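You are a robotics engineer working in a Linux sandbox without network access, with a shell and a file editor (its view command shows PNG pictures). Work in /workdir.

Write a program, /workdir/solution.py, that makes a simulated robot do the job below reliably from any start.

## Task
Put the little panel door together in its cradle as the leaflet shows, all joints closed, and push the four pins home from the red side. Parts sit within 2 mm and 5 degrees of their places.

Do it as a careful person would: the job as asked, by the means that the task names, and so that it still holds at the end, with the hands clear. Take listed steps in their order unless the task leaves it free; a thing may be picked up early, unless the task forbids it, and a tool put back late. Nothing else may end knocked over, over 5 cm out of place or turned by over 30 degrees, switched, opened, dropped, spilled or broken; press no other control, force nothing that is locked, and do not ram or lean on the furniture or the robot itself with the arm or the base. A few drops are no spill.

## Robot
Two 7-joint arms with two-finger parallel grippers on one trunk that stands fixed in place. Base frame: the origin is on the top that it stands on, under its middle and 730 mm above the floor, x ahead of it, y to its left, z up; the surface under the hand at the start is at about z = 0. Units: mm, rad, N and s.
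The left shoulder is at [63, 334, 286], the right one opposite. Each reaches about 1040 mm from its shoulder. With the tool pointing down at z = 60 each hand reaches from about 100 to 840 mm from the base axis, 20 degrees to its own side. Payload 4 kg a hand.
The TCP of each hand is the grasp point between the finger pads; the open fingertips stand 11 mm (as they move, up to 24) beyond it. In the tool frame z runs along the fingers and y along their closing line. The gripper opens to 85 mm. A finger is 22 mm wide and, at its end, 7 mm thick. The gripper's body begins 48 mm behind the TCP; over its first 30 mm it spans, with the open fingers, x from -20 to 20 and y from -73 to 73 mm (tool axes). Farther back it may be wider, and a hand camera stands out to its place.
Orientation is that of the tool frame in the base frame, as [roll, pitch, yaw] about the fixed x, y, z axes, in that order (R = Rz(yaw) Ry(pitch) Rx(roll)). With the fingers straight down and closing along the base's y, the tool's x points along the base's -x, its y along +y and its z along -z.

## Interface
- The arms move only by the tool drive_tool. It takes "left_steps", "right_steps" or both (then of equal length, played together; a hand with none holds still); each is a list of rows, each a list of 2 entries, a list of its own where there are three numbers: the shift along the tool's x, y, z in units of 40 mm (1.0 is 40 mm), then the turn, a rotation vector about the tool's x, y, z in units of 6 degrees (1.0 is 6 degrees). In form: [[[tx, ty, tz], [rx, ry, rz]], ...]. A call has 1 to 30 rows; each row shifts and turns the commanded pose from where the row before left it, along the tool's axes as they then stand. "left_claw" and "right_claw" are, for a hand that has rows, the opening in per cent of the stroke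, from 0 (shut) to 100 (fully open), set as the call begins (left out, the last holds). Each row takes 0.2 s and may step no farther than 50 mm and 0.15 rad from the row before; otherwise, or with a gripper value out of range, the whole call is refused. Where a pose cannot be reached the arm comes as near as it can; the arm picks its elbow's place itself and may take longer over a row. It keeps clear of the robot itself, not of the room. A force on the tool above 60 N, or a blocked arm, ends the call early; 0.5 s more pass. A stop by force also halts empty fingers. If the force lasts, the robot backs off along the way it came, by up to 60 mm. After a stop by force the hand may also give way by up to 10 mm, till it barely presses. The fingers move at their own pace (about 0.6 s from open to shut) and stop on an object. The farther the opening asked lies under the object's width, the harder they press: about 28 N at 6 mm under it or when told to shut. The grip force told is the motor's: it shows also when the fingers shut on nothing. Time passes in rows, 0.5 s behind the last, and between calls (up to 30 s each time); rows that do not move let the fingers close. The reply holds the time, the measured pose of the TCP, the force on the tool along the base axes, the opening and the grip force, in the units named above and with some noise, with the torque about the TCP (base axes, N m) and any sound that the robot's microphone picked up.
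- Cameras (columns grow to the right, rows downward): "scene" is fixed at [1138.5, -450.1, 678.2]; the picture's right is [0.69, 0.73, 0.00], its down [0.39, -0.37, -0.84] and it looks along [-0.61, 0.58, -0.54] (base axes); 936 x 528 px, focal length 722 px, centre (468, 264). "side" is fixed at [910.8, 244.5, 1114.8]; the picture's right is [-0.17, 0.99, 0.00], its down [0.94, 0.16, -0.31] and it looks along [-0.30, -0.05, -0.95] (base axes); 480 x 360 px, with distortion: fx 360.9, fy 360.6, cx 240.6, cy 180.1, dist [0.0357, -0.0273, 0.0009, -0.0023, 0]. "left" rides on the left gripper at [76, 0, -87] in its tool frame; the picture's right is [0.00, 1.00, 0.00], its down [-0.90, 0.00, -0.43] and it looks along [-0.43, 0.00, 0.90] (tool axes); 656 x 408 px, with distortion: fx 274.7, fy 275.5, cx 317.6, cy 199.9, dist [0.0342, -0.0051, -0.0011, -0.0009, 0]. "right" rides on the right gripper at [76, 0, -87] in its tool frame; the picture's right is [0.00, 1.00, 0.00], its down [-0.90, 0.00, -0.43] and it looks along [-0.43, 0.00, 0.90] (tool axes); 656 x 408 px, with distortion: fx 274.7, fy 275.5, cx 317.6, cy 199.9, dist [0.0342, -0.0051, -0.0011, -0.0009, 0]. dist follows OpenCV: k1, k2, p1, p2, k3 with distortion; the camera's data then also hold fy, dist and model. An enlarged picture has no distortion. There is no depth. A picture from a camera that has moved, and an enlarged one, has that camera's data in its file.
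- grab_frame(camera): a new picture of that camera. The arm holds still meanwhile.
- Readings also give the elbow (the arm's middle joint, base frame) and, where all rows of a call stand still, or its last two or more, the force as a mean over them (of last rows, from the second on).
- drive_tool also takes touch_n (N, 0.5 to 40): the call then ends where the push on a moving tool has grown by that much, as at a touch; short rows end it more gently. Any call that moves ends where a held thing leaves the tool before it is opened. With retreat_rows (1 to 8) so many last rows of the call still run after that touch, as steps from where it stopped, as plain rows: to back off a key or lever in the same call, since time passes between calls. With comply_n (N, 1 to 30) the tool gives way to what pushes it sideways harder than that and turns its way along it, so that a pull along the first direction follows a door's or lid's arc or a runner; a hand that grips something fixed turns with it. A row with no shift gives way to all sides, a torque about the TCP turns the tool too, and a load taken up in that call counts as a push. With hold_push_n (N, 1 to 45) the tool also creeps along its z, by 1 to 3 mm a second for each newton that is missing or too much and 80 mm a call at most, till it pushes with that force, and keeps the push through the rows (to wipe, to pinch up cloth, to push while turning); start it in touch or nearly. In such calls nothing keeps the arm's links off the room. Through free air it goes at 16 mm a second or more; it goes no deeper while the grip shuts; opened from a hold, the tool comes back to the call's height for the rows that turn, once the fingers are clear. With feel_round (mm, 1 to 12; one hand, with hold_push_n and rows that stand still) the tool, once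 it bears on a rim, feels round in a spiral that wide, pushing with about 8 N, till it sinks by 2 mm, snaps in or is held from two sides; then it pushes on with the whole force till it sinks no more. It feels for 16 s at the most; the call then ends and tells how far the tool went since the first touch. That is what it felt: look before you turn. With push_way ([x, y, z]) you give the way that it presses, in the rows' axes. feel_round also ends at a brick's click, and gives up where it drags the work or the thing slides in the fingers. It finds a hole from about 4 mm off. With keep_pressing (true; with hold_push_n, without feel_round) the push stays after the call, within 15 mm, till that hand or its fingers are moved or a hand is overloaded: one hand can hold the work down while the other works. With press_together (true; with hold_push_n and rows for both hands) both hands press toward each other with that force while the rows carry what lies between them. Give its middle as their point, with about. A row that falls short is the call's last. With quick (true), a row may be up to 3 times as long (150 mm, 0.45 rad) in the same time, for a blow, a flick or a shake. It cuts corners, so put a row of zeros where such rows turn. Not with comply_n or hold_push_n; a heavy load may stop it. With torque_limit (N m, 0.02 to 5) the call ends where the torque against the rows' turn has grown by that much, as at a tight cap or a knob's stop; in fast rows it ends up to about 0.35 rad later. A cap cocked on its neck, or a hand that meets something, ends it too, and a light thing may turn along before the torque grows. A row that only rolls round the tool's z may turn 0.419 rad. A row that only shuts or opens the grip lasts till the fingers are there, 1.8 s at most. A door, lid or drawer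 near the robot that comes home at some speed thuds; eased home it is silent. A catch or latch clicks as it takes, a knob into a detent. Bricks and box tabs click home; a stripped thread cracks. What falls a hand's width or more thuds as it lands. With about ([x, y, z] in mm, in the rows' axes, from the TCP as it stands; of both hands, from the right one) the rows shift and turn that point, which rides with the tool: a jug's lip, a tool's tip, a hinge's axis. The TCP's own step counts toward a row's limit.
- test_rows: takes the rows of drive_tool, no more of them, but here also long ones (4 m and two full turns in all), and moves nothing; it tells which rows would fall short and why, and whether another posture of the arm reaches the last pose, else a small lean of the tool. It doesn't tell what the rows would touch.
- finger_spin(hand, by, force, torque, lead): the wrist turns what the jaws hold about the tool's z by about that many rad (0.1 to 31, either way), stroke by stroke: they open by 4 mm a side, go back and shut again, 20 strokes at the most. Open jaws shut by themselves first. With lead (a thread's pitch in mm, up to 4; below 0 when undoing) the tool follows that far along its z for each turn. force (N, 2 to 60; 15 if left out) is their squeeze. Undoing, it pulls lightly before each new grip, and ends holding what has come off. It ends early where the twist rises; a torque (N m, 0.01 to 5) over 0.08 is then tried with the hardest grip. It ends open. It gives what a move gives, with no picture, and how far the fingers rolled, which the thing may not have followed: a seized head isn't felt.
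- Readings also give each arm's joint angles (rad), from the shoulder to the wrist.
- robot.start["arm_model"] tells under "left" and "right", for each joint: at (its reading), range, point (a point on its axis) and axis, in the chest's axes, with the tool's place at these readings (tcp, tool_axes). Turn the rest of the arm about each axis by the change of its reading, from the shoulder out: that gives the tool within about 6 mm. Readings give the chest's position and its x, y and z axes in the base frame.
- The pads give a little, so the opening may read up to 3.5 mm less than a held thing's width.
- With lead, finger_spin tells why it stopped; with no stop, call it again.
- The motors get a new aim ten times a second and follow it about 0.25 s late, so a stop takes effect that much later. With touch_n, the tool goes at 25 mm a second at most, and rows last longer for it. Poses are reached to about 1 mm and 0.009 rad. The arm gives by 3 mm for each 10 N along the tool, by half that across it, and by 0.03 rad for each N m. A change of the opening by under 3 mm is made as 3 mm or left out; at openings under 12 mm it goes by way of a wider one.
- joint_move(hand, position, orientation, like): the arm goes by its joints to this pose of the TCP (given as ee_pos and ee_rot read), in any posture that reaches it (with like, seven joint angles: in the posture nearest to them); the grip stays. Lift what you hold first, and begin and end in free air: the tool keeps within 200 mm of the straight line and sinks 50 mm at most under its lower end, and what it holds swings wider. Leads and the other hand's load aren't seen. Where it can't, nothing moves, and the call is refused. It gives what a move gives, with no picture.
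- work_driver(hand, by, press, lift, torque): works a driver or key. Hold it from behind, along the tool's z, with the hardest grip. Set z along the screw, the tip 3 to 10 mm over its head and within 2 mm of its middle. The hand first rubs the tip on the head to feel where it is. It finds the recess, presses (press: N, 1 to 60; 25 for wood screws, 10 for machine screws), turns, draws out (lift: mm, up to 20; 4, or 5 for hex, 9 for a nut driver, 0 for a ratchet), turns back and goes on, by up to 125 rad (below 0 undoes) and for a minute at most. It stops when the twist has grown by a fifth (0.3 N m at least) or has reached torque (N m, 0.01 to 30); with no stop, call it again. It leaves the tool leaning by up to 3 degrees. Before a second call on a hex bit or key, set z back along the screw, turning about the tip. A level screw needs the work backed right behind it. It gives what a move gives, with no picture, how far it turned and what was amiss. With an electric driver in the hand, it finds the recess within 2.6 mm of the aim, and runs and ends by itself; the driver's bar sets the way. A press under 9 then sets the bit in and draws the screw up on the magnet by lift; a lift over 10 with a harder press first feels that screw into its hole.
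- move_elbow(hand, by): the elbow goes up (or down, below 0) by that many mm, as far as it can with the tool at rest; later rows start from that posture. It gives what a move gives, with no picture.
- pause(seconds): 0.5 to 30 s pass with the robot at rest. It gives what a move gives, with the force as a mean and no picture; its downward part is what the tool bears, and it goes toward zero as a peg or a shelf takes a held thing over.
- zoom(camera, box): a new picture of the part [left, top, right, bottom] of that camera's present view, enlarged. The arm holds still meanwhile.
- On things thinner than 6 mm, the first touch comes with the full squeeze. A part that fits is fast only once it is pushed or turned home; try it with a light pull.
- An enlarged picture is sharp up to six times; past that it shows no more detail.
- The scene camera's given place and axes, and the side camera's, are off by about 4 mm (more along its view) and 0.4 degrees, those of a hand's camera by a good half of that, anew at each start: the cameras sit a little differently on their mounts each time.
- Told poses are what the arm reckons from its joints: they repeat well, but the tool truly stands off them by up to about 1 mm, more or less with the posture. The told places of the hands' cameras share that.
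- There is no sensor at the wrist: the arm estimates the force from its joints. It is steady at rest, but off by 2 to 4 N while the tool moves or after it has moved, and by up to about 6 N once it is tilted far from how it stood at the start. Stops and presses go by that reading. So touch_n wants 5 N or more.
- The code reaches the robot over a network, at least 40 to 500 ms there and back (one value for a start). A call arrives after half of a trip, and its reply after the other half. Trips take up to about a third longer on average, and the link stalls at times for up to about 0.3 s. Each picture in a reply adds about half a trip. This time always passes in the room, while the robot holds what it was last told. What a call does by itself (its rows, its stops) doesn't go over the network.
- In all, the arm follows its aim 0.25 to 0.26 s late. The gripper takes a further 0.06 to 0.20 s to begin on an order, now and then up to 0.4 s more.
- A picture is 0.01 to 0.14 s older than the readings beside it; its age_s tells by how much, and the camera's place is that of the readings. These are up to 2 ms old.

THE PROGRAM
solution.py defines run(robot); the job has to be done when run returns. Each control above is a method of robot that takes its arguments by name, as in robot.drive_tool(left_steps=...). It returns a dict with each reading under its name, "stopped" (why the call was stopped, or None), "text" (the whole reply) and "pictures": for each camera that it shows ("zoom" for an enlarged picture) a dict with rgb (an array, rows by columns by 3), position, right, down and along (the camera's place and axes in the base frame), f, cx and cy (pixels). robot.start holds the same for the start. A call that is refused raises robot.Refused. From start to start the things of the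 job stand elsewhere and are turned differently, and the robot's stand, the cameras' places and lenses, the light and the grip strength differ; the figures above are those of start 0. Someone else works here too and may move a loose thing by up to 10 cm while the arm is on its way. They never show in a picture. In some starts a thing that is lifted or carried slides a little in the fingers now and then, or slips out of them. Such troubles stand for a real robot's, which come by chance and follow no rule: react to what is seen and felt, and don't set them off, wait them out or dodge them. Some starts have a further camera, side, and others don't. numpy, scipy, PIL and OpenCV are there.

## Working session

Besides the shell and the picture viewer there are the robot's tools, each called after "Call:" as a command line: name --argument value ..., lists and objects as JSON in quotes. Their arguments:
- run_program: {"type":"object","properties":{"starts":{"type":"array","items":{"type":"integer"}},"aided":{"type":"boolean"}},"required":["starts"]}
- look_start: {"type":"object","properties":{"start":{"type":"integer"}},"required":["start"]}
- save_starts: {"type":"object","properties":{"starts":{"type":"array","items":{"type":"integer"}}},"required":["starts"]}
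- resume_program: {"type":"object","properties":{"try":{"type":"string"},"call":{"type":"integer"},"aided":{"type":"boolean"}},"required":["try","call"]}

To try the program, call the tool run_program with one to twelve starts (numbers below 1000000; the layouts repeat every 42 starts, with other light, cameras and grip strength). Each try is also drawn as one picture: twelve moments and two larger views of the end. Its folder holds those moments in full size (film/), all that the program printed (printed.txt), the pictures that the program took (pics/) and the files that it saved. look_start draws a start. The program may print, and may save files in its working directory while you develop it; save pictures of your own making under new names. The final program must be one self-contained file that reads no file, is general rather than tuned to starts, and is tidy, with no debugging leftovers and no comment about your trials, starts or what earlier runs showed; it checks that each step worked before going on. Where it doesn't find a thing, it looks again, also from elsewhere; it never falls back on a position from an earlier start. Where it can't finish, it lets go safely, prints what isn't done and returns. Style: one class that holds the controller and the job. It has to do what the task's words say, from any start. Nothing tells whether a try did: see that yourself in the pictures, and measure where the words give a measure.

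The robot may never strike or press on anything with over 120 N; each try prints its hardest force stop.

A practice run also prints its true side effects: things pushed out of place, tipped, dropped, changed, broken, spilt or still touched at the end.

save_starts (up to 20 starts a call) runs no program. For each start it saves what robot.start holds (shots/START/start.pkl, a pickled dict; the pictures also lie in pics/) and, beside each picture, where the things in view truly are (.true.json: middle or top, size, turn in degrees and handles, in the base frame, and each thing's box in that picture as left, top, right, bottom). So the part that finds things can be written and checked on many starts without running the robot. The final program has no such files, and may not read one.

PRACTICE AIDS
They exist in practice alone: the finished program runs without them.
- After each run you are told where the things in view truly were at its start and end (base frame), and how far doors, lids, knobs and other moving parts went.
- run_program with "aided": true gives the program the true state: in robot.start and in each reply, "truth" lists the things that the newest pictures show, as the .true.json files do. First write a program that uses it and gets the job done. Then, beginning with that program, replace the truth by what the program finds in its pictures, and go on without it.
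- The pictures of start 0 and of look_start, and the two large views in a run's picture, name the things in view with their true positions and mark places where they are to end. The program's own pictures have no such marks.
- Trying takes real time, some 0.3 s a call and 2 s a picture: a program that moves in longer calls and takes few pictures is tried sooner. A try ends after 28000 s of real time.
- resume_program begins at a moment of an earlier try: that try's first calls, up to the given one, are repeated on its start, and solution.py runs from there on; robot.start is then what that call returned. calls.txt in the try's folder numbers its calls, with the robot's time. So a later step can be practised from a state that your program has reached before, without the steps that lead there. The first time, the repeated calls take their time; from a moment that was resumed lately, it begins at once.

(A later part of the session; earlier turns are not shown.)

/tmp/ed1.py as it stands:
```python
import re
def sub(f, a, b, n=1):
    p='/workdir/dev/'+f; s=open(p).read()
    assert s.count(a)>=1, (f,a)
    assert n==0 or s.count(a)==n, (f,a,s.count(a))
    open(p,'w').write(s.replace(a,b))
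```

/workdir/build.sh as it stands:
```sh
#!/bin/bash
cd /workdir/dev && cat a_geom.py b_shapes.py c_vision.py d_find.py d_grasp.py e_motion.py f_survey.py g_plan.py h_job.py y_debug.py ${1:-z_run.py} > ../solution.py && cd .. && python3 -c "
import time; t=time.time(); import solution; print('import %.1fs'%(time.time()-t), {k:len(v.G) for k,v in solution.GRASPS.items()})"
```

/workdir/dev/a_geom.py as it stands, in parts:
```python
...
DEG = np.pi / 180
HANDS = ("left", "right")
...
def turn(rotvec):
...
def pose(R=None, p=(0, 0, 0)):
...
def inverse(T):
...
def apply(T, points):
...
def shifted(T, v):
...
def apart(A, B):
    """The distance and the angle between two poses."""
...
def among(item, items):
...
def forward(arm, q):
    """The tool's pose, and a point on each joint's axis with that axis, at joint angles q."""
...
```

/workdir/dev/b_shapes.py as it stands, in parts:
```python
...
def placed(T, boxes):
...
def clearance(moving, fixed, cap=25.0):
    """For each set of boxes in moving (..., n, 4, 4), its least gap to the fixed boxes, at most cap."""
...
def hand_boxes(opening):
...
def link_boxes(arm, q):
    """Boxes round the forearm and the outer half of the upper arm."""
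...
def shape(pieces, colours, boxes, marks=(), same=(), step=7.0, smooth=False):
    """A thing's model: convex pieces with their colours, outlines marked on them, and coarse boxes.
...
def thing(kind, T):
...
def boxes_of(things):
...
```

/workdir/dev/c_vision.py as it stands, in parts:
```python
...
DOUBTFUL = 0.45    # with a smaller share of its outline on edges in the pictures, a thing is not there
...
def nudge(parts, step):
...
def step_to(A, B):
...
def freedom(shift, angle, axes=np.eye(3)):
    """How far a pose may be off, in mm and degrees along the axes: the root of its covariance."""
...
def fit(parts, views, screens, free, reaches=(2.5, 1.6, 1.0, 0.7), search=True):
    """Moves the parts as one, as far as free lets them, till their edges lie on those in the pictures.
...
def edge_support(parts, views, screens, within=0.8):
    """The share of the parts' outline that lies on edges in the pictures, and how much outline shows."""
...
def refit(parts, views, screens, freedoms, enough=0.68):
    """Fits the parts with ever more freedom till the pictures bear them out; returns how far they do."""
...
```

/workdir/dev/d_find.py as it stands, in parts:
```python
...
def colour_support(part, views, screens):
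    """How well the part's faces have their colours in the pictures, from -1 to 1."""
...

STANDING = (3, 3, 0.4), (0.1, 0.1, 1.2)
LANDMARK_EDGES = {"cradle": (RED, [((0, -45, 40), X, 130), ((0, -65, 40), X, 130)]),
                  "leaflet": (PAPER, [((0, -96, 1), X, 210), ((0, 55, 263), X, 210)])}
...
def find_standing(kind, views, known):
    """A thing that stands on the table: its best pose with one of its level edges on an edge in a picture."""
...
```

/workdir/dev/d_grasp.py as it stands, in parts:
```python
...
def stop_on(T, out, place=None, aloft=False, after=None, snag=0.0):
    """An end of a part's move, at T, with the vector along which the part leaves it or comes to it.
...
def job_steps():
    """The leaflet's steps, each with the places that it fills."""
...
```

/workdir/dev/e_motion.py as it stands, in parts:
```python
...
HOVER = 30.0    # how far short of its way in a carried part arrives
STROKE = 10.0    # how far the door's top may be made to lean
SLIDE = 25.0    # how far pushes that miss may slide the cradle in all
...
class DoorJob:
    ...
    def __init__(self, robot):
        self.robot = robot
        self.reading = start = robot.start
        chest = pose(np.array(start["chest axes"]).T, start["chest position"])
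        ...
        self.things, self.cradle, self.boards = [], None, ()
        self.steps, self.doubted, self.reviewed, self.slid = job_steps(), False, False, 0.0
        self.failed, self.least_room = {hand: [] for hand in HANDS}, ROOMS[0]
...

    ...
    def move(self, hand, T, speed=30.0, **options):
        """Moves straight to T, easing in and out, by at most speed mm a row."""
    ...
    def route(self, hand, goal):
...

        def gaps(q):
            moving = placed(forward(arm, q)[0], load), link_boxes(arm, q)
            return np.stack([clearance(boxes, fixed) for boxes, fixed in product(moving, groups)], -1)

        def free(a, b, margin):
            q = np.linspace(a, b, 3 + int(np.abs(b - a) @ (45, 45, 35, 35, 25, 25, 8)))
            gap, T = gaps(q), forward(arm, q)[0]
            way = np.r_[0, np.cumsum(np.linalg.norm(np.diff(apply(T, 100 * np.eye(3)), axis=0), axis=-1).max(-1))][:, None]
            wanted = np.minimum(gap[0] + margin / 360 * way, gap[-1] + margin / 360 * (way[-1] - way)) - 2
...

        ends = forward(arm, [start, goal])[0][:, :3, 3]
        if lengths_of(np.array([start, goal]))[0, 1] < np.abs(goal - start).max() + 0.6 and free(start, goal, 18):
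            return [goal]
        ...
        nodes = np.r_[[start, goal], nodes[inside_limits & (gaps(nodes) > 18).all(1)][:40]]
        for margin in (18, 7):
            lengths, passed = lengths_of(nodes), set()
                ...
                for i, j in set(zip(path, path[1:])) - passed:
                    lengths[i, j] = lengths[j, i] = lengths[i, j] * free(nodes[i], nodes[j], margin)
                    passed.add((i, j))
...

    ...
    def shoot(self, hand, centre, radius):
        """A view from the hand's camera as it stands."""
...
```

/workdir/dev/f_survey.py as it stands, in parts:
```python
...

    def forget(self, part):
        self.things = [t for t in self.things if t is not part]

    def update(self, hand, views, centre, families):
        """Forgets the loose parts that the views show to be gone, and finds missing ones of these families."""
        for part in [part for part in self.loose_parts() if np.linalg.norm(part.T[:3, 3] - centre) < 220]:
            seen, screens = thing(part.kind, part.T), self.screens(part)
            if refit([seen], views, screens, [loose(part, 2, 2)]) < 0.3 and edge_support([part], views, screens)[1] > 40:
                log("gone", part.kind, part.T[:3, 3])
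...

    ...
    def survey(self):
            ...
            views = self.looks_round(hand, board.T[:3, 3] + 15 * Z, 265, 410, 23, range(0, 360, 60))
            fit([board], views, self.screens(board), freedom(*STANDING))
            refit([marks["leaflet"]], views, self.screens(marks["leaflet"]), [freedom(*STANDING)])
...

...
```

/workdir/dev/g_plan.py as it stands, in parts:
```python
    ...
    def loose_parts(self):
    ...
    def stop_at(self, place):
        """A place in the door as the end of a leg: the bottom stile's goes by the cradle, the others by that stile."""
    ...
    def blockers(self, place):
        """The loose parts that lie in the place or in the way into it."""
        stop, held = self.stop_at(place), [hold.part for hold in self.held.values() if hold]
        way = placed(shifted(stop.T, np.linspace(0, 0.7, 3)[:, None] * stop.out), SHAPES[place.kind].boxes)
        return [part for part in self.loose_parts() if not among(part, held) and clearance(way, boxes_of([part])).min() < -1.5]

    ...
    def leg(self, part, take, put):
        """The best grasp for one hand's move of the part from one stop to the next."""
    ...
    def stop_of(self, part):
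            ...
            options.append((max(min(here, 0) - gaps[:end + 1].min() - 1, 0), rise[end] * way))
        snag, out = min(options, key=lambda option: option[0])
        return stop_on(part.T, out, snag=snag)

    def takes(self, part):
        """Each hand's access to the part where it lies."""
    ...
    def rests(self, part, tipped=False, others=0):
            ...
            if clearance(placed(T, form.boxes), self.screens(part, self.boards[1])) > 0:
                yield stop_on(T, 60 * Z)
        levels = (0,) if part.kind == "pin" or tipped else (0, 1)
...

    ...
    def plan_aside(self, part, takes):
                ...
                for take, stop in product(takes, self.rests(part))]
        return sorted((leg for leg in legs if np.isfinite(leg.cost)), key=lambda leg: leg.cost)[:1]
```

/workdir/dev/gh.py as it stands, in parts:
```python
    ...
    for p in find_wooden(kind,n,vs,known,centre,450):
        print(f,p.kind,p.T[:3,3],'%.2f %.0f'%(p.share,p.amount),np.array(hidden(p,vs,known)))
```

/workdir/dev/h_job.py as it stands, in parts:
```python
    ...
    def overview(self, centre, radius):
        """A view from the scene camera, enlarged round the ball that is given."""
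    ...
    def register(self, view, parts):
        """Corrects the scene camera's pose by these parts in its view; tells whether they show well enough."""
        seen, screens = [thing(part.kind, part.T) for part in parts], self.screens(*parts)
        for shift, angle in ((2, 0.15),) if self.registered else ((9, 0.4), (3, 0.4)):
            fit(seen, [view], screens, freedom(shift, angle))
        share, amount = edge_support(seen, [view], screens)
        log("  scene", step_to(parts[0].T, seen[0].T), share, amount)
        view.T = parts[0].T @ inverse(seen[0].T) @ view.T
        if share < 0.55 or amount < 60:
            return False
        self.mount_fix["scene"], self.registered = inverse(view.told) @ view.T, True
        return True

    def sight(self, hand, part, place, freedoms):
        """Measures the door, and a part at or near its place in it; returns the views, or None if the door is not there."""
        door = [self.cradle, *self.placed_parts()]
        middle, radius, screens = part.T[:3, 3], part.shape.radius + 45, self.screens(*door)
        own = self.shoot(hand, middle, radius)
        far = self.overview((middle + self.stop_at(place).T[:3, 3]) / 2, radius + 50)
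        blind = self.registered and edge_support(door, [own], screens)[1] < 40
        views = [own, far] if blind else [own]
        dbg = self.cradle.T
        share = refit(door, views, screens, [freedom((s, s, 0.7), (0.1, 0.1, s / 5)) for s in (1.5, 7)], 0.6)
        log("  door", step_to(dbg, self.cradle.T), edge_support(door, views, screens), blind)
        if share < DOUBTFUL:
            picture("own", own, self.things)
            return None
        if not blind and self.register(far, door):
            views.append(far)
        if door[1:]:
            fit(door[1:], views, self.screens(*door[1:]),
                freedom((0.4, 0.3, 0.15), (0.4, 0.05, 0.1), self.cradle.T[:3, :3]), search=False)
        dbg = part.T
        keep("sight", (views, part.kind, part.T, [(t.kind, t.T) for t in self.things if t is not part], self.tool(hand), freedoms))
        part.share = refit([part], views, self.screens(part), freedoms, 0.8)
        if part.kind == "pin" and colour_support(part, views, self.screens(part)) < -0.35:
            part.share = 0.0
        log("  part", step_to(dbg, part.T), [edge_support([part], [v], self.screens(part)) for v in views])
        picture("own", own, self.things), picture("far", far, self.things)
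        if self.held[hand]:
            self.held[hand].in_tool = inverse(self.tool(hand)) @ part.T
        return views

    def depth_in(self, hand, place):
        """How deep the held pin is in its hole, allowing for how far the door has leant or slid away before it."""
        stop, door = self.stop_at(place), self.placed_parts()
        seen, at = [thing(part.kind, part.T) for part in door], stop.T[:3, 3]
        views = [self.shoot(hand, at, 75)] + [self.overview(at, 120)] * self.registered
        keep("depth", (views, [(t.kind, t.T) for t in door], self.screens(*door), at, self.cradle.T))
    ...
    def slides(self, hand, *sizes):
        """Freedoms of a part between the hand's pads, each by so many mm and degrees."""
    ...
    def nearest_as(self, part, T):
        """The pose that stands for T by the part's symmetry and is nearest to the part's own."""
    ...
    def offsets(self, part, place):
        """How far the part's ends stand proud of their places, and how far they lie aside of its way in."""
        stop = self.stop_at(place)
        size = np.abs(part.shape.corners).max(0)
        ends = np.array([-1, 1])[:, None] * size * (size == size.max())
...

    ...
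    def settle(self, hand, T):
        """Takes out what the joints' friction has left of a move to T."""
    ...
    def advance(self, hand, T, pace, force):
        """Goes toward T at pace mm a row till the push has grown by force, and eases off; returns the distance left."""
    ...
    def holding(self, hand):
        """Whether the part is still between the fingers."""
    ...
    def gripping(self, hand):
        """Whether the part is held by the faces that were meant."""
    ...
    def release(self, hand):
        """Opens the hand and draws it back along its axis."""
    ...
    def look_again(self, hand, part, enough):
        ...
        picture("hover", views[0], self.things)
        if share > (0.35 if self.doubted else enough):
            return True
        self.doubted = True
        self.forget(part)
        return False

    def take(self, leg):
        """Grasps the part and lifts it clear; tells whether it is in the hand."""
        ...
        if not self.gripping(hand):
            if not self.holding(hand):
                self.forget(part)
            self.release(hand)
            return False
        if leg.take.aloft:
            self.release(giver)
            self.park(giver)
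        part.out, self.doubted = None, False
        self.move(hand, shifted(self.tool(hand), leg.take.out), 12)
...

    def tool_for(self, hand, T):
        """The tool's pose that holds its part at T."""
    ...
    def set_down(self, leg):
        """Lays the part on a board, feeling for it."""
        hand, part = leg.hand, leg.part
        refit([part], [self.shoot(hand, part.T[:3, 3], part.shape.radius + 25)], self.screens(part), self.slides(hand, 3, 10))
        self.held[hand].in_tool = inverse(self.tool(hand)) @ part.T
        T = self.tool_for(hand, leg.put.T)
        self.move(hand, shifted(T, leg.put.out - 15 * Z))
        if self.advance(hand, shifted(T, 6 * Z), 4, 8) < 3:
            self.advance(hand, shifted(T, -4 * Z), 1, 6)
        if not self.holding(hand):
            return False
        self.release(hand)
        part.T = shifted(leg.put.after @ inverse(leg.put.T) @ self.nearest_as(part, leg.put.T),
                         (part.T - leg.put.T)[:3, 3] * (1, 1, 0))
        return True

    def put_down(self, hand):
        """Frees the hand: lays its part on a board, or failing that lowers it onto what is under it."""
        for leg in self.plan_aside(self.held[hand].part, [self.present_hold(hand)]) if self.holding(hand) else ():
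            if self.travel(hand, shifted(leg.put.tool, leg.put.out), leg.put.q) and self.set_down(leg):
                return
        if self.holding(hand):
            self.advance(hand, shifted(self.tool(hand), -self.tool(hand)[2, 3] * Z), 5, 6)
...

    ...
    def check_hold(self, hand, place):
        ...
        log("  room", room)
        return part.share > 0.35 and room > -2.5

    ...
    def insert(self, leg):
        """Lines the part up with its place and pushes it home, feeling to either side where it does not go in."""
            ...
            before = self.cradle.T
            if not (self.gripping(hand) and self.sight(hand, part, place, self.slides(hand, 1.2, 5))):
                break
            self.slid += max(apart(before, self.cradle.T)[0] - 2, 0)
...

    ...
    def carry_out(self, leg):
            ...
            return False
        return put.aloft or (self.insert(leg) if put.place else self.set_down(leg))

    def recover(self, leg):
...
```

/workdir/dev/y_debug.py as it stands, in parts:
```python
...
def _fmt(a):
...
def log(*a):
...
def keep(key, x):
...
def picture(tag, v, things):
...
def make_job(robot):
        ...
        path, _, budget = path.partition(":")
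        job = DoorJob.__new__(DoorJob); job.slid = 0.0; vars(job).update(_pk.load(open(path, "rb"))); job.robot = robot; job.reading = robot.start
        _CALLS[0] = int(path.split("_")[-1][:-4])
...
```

```bash
cd /workdir && cat > /tmp/e3.py <<'EOF'
exec(open('/tmp/ed1.py').read())
# forgetting
sub('h_job.py','''            if not self.holding(hand):
                self.forget(part)
            self.release(hand)
            return False
        if leg.take.aloft:''','''            missed = not self.holding(hand)
            self.release(hand)
            if missed:
                self.forget(part)
            return False
        if leg.take.aloft:''')
sub('f_survey.py','''    def forget(self, part):
        self.things = [t for t in self.things if t is not part]
''','''    def in_hand(self, part):
        return any(hold and hold.part is part for hold in self.held.values())

    def forget(self, part):
        self.things = [t for t in self.things if t is not part or self.in_hand(part)]

    def follow(self, board, views):
        """Keeps track of a board that may have been shifted, and of the parts on it."""
        seen, screens = thing(board.kind, board.T), self.screens(board)
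        group = [board] + [part for part in self.loose_parts() if not self.in_hand(part)
                           and (np.abs(apply(inverse(board.T), part.T[:3, 3])) < board.shape.boxes[0, 3, :3])[:2].all()]
        if edge_support([board], views, screens)[1] < 150:
            return
        if refit([seen], views, screens, NUDGED, 0.6) < DOUBTFUL:
            seen = find_standing(board.kind, views, [t for t in self.things if not among(t, group)])
            log("board found", vars(seen).get("T"), seen.score)
            if seen.score < 4 or apart(seen.T, board.T)[0] > 160:
                return
        log("  board", step_to(board.T, seen.T), edge_support([seen], views, screens))
        nudge(group, step_to(board.T, seen.T))
''')
sub('f_survey.py','''and finds missing ones of these families."""
''','''and finds missing ones of these families."""
        for board in self.boards:
            self.follow(board, views)
''')
sub('d_find.py','''STANDING = (3, 3, 0.4), (0.1, 0.1, 1.2)
''','''STANDING = freedom((3, 3, 0.4), (0.1, 0.1, 1.2))
NUDGED = [freedom((shift, shift, 0.7), (0.1, 0.1, shift / 5)) for shift in (1.5, 7)]
''')
sub('f_survey.py','freedom(*STANDING)','STANDING',2)
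sub('g_plan.py','''        stop, held = self.stop_at(place), [hold.part for hold in self.held.values() if hold]
''','''        stop = self.stop_at(place)
''')
sub('g_plan.py','if not among(part, held) and clearance(way','if not self.in_hand(part) and clearance(way')
# doubts
sub('e_motion.py','self.steps, self.doubted, self.reviewed, self.slid = job_steps(), False, False, 0.0','self.steps, self.doubts, self.reviewed, self.slid = job_steps(), 0, False, 0.0')
sub('h_job.py','''        if share > (0.35 if self.doubted else enough):
            return True
        self.doubted = True
''','''        if share > max(enough - 0.09 * self.doubts, 0.35):
            return True
        self.doubts += 1
''')
sub('h_job.py','part.out, self.doubted = None, False','part.out, self.doubts = None, 0')
# registering, measuring
sub('h_job.py','''        seen, screens = [thing(part.kind, part.T) for part in parts], self.screens(*parts)
        for shift, angle in ((2, 0.15),) if self.registered else ((9, 0.4), (3, 0.4)):
''','''        seen, screens, at_door = [thing(part.kind, part.T) for part in parts], self.screens(*parts), parts[0] is self.cradle
        for shift, angle in ((2, 0.15),) if self.registered and at_door else ((9, 0.4), (3, 0.4)):
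''')
sub('h_job.py','''        view.T = parts[0].T @ inverse(seen[0].T) @ view.T
        if share < 0.55 or amount < 60:
            return False
        self.mount_fix["scene"], self.registered = inverse(view.told) @ view.T, True
        return True
''','''        if share < 0.55 or amount < 60:
            return False
        view.T = parts[0].T @ inverse(seen[0].T) @ view.T
        if at_door:
            self.mount_fix["scene"], self.registered = inverse(view.told) @ view.T, True
        return True

    def measure(self, hand, part, views, freedoms):
        """Fits a part in or near the hand; one that is held may also have swung or sunk far between the pads."""
        screens, hold, tool = self.screens(part), self.held[hand], self.tool(hand)
        dbg = part.T
        keep("sight", (views, part.kind, part.T, [(t.kind, t.T) for t in self.things if t is not part], self.tool(hand), freedoms))
        part.share = refit([part], views, screens, freedoms, 0.8)
        if hold and part.share < 0.66 and len(views) > 1:
            pads, sinking = tool @ pose(p=8 * Z), tool[2, 1] * tool[:3, 1] - Z
            tried = [thing(part.kind, shifted(pads @ pose(turn(angle * DEG * Y)) @ inverse(pads) @ part.T, drop * sinking))
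                     for angle, drop in product(range(-60, 61, 20), (0, SAG))]
            for seen, free in product(tried, self.slides(hand, 9, 2)):
                fit([seen], views, screens, free)
                seen.share = edge_support([seen], views, screens)[0]
            best = max(tried, key=lambda seen: seen.share)
            log("  wide", part.share, best.share, step_to(part.T, best.T))
            if best.share > max(part.share + 0.08, 0.6):
                part.T, part.share = best.T, best.share
        if part.kind == "pin" and colour_support(part, views, screens) < -0.35:
            part.share = 0.0
        log("  part", step_to(dbg, part.T), [edge_support([part], [v], self.screens(part)) for v in views])
        for dbg, v in zip(("own", "far"), views): picture(dbg, v, self.things)
        if hold:
            hold.in_tool = inverse(tool) @ part.T

    def nearest_board(self, T):
        return min(self.boards, key=lambda board: apart(board.T, T)[0])

    def check_load(self, hand):
        """Measures the part in the hand, and the board that is nearest to it."""
        part = self.held[hand].part
        board, middle = self.nearest_board(part.T), part.T[:3, 3]
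        own, far = self.shoot(hand, middle, part.shape.radius + 45), self.overview(middle - 40 * Z, part.shape.radius + 110)
        self.follow(board, [own])
        self.measure(hand, part, [own] + [far] * (self.register(far, [board]) or self.registered), self.slides(hand, 4, 12))
''')
sub('h_job.py','share = refit(door, views, screens, [freedom((s, s, 0.7), (0.1, 0.1, s / 5)) for s in (1.5, 7)], 0.6)','share = refit(door, views, screens, NUDGED, 0.6)')
sub('h_job.py','''        dbg = part.T
        keep("sight", (views, part.kind, part.T, [(t.kind, t.T) for t in self.things if t is not part], self.tool(hand), freedoms))
        part.share = refit([part], views, self.screens(part), freedoms, 0.8)
        if part.kind == "pin" and colour_support(part, views, self.screens(part)) < -0.35:
            part.share = 0.0
        log("  part", step_to(dbg, part.T), [edge_support([part], [v], self.screens(part)) for v in views])
        picture("own", own, self.things), picture("far", far, self.things)
        if self.held[hand]:
            self.held[hand].in_tool = inverse(self.tool(hand)) @ part.T
        return views
''','''        self.measure(hand, part, views, freedoms)
        return views
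''')
sub('h_job.py','return part.share > 0.35 and room > -2.5','return part.share > DOUBTFUL and room > -2.5')
sub('h_job.py','''            if not (self.gripping(hand) and self.sight(hand, part, place, self.slides(hand, 1.2, 5))):
''','''            if not (self.gripping(hand) and self.sight(hand, part, place, self.slides(hand, 1.2, 5)) and part.share > DOUBTFUL):
''')
# setting down
sub('h_job.py','''        """Lays the part on a board, feeling for it."""
        hand, part = leg.hand, leg.part
        refit([part], [self.shoot(hand, part.T[:3, 3], part.shape.radius + 25)], self.screens(part), self.slides(hand, 3, 10))
        self.held[hand].in_tool = inverse(self.tool(hand)) @ part.T
        T = self.tool_for(hand, leg.put.T)
        self.move(hand, shifted(T, leg.put.out - 15 * Z))
        if self.advance(hand, shifted(T, 6 * Z), 4, 8) < 3:
            self.advance(hand, shifted(T, -4 * Z), 1, 6)
        if not self.holding(hand):
            return False
        self.release(hand)
        part.T = shifted(leg.put.after @ inverse(leg.put.T) @ self.nearest_as(part, leg.put.T),
                         (part.T - leg.put.T)[:3, 3] * (1, 1, 0))
        return True
''','''        """Lays the part on a board, feeling for it, and with a panel for its stand's slot; tells whether it is there."""
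        hand, part, board = leg.hand, leg.part, self.nearest_board(leg.put.T)
        on_board = inverse(board.T) @ leg.put.T
        self.check_load(hand)
        rest = board.T @ on_board
        for aside in (0, 1.5, -1.5) if part.kind == "panel" else (0,):
            T = self.tool_for(hand, rest @ pose(p=aside * Y))
            self.move(hand, shifted(T, 45 * Z))
            self.settle(hand, shifted(T, 45 * Z))
            if self.advance(hand, shifted(T, 6 * Z), 3, 8) < 3:
                self.advance(hand, shifted(T, -4 * Z), 1, 6)
                break
            log("RETRY rest")
        if not self.holding(hand):
            return False
        self.release(hand)
        part.T = shifted(leg.put.after @ inverse(leg.put.T) @ self.nearest_as(part, rest), (part.T - rest)[:3, 3] * (1, 1, 0))
        return True
''')
sub('h_job.py','''onto what is under it."""
''','''onto what is under it."""
        if self.holding(hand) and not self.gripping(hand):
            self.move(hand, shifted(self.tool(hand), 45 * Z), 10)
            self.check_load(hand)
''')
sub('h_job.py','''        return put.aloft or (self.insert(leg) if put.place else self.set_down(leg))
''','''        if put.aloft:
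            self.check_load(hand)
        return put.aloft or (self.insert(leg) if put.place else self.set_down(leg))
''')
sub('g_plan.py','yield stop_on(T, 60 * Z)','yield stop_on(T, 75 * Z)')
sub('g_plan.py','''        return sorted((leg for leg in legs if np.isfinite(leg.cost)), key=lambda leg: leg.cost)[:1]''',
'''        legs = [leg for leg in legs if np.isfinite(leg.cost)]
        return sorted(legs, key=lambda leg: leg.cost + apart(leg.put.T, part.T)[0] / 100)[:1]''')
# lifts
sub('g_plan.py','''        snag, out = min(options, key=lambda option: option[0])
        return stop_on(part.T, out, snag=snag)
''','''        snag, out = min(options, key=lambda option: option[0])
        tall = np.ptp(part.shape.corners @ part.T[2, :3]) > 90
        return stop_on(part.T, out + tall * SAG * Z, snag=snag)
''')
sub('e_motion.py','''STROKE = 10.0''','''SAG = 25.0    # how far a part may slide down between the pads
STROKE = 10.0''')
sub('e_motion.py','''        def gaps(q):
            moving = placed(forward(arm, q)[0], load), link_boxes(arm, q)
            return np.stack([clearance(boxes, fixed) for boxes, fixed in product(moving, groups)], -1)

        def free(a, b, margin):
            q = np.linspace(a, b, 3 + int(np.abs(b - a) @ (45, 45, 35, 35, 25, 25, 8)))
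            gap, T = gaps(q), forward(arm, q)[0]
''','''        def gaps(q, sag=SAG):
            T = forward(arm, q)[0]
            pairs = list(product((placed(T, load), link_boxes(arm, q)), groups))
            if self.held[hand] and sag:
                pairs.append((placed(shifted(T, -sag * Z), load[len(hand_boxes(0)):]), groups[0]))
            return np.stack([clearance(boxes, fixed) for boxes, fixed in pairs], -1)

        def free(a, b, margin, sag):
            q = np.linspace(a, b, 3 + int(np.abs(b - a) @ (45, 45, 35, 35, 25, 25, 8)))
            gap, T = gaps(q, sag), forward(arm, q)[0]
''')
sub('e_motion.py','and free(start, goal, 18):','and free(start, goal, 18, SAG):')
sub('e_motion.py','for margin in (18, 7):','for margin, sag in ((18, SAG), (18, 0), (7, 0)):')
sub('e_motion.py','free(nodes[i], nodes[j], margin)','free(nodes[i], nodes[j], margin, sag)')
# dev
sub('y_debug.py','job.slid = 0.0; vars(job)','job.slid = 0.0; job.doubts = 0; job.casts = {c: [0 * X] for c in ("left", "right", "scene")}; vars(job)')
EOF
python3 /tmp/e3.py && ./build.sh && cat >> dev/ld.py <<'EOF'
_load=load
def _fix(x):
    if isinstance(x,Record) and hasattr(x,'rgb') and not hasattr(x,'cast'): x.cast=np.float32([0,0,0])
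    elif isinstance(x,(list,tuple)):
        for y in x: _fix(y)
    return x
def load(p): return _fix(_load(p))
_job_at=job_at
def job_at(path,start=None):
    j=_job_at(path,start)
    return j
EOF
ls runs/031_start44 | grep -E "search|board" ; ls runs/031_start47 | grep -E "search|board"
```

```text
import 2.9s {'stile': 752, 'end rail': 1092, 'centre rail': 546, 'panel': 104, 'pin': 712}
board_032.pkl
board_051.pkl
search_061.pkl
search_067.pkl
search_071.pkl
search_077.pkl
search_083.pkl
search_125.pkl
search_131.pkl
search_135.pkl
search_141.pkl
search_147.pkl
search_153.pkl
search_155.pkl
search_161.pkl
search_168.pkl
search_186.pkl
search_237.pkl
search_243.pkl
search_251.pkl
search_258.pkl
search_264.pkl
search_271.pkl
search_279.pkl
search_287.pkl
search_294.pkl
search_301.pkl
search_305.pkl
search_312.pkl
search_319.pkl
search_331.pkl
search_337.pkl
search_344.pkl
search_346.pkl
search_361.pkl
search_369.pkl
search_519.pkl
search_525.pkl
search_529.pkl
search_535.pkl
search_542.pkl
search_548.pkl
search_550.pkl
search_556.pkl
search_565.pkl
search_653.pkl
search_662.pkl
search_669.pkl
search_675.pkl
search_681.pkl
search_689.pkl
search_695.pkl
search_701.pkl
search_708.pkl
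search_713.pkl
search_720.pkl
search_727.pkl
search_733.pkl
search_740.pkl
search_752.pkl
search_755.pkl
search_762.pkl
search_769.pkl
search_784.pkl
search_797.pkl
search_803.pkl
search_807.pkl
search_813.pkl
search_820.pkl
search_826.pkl
search_828.pkl
search_834.pkl
search_842.pkl
board_035.pkl
board_054.pkl
search_1003.pkl
search_1011.pkl
search_1018.pkl
search_1024.pkl
search_1030.pkl
search_1036.pkl
search_1042.pkl
search_249.pkl
search_281.pkl
search_402.pkl
search_416.pkl
search_805.pkl
search_811.pkl
search_818.pkl
search_825.pkl
search_831.pkl
search_837.pkl
search_843.pkl
search_851.pkl
search_857.pkl
search_865.pkl
search_871.pkl
search_878.pkl
search_887.pkl
search_893.pkl
search_900.pkl
search_906.pkl
search_912.pkl
search_918.pkl
search_930.pkl
search_936.pkl
search_942.pkl
search_948.pkl
search_955.pkl
search_962.pkl
search_968.pkl
search_974.pkl
search_981.pkl
search_989.pkl
search_996.pkl
```

```bash
cd /workdir/dev && cat > fo.py <<'EOF'
from ld import *
import glob,re
solution.log=lambda *a:None
S=[]
fs=sorted(glob.glob('/workdir/runs/03[01]_*/board_*.pkl'))[::2]+sorted(glob.glob('/workdir/runs/03[01]_*/search_*.pkl'))[::6]
for f in fs:
    vs,th,*spot=load(f); things=[thing(*t) for t in th]
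    for b in [t for t in things if 'board' in t.kind]:
        scr=boxes_of([t for t in things if t is not b]); seen=thing(b.kind,b.T)
        amount=edge_support([b],vs,scr)[1]
        if amount<150: continue
        s=refit([seen],vs,scr,NUDGED,0.6)
        if s<0.55 or apart(seen.T,b.T)[0]>1.5: print(f[14:],b.kind,'%.2f %.0f'%(s,amount),solution._fmt(step_to(b.T,seen.T)))
        S.append(s)
print(len(S),np.percentile(S,[0,5,25,50,75]))
EOF
timeout 550 python3 fo.py
```

```text
030_start10/board_032.pkl rail board 0.62 211 [1.5 -3.5 -1.0][0.0 -0.0 -0.0]
030_start16/board_033.pkl rail board 0.82 186 [1.7 -0.4 -0.4][0.0 -0.0 0.1]
030_start17/board_032.pkl rail board 0.66 153 [-1.8 0.1 0.1][0.0 0.0 -0.0]
030_start24/board_032.pkl rail board 0.66 191 [3.5 3.4 0.6][-0.0 0.0 -0.1]
031_start26/board_032.pkl rail board 0.65 261 [0.8 2.0 1.0][-0.1 0.0 -0.0]
031_start27/board_032.pkl rail board 0.74 213 [1.6 2.6 1.2][-0.0 0.0 -0.2]
030_start10/search_581.pkl stile board 0.84 240 [-0.7 -1.8 0.7][-0.1 -0.0 0.1]
031_start47/search_402.pkl rail board 0.09 1742 [0.0 0.0 0.0][0.0 0.0 0.0]
031_start47/search_831.pkl rail board 0.11 1764 [0.0 0.0 0.0][0.0 0.0 0.0]
031_start47/search_871.pkl rail board 0.15 758 [0.0 0.0 0.0][0.0 0.0 0.0]
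031_start47/search_871.pkl stile board 0.77 450 [1.7 0.4 0.8][0.1 -0.1 0.3]
031_start47/search_955.pkl rail board 0.09 2023 [0.0 0.0 0.0][0.0 0.0 0.0]
031_start47/search_996.pkl rail board 0.17 576 [0.0 0.0 0.0][0.0 0.0 0.0]
031_start47/search_996.pkl stile board 0.74 646 [1.9 0.4 0.7][0.1 -0.1 0.3]
59 [0.09 0.15 0.67 0.72 0.77]
```

```bash
cd /workdir && cat > /tmp/e4.py <<'EOF'
exec(open('/tmp/ed1.py').read())
sub('f_survey.py','''        if edge_support([board], views, screens)[1] < 150:
            return
        if refit([seen], views, screens, NUDGED, 0.6) < DOUBTFUL:
''','''        amount = edge_support([board], views, screens)[1]
        if amount > 60 and refit([seen], views, screens, NUDGED, 0.6) < DOUBTFUL and amount > 150:
''')
EOF
python3 /tmp/e4.py && ./build.sh && cd dev && cat > fo2.py <<'EOF'
from ld import *
import glob,time
for f in ('031_start47/search_402','031_start47/search_831'):
    vs,th,spot=load('/workdir/runs/'+f+'.pkl')
    j=job_at(sorted(glob.glob('/workdir/runs/031_start47/ck_*.pkl'))[0])
    j.things=[thing(*t) for t in th]; j.steps=job_steps(); j.held={h:None for h in HANDS}
    j.boards=[[t for t in j.things if t.kind==k][0] for k in ('stile board','rail board')]
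    t0=time.time()
    for b in j.boards: j.follow(b,vs)
    print(time.time()-t0, j.boards[1].T[:3,3])
EOF
python3 fo2.py; grep -i "board" ../runs/031_start47/printed.txt | head
```

```text
import 2.1s {'stile': 752, 'end rail': 1092, 'centre rail': 546, 'panel': 104, 'pin': 712}
  board [0.0 0.0 0.0][0.0 0.0 0.0] (0.83 11.68)
board found [[ -0.06  -1.    -0.   408.18]
 [  1.    -0.06   0.   487.49]
 [ -0.    -0.     1.    -0.26]
 [  0.     0.     0.     1.  ]] 16.09
  board [-91.9 51.6 -0.7][-0.1 -0.0 2.9] (0.67 1120.49)
5.171458721160889 [408.18 487.49  -0.26]
  board [2.3 0.1 0.2][0.0 0.0 0.0] (0.79 119.73)
board found [[  0.02  -1.    -0.   413.1 ]
 [  1.     0.02   0.   493.89]
 [ -0.    -0.     1.    -0.  ]
 [  0.     0.     0.     1.  ]] 28.36
  board [-87.0 58.0 -0.5][-0.0 -0.1 -1.5] (0.69 1592.77)
9.383694171905518 [413.1  493.89  -0.  ]
```

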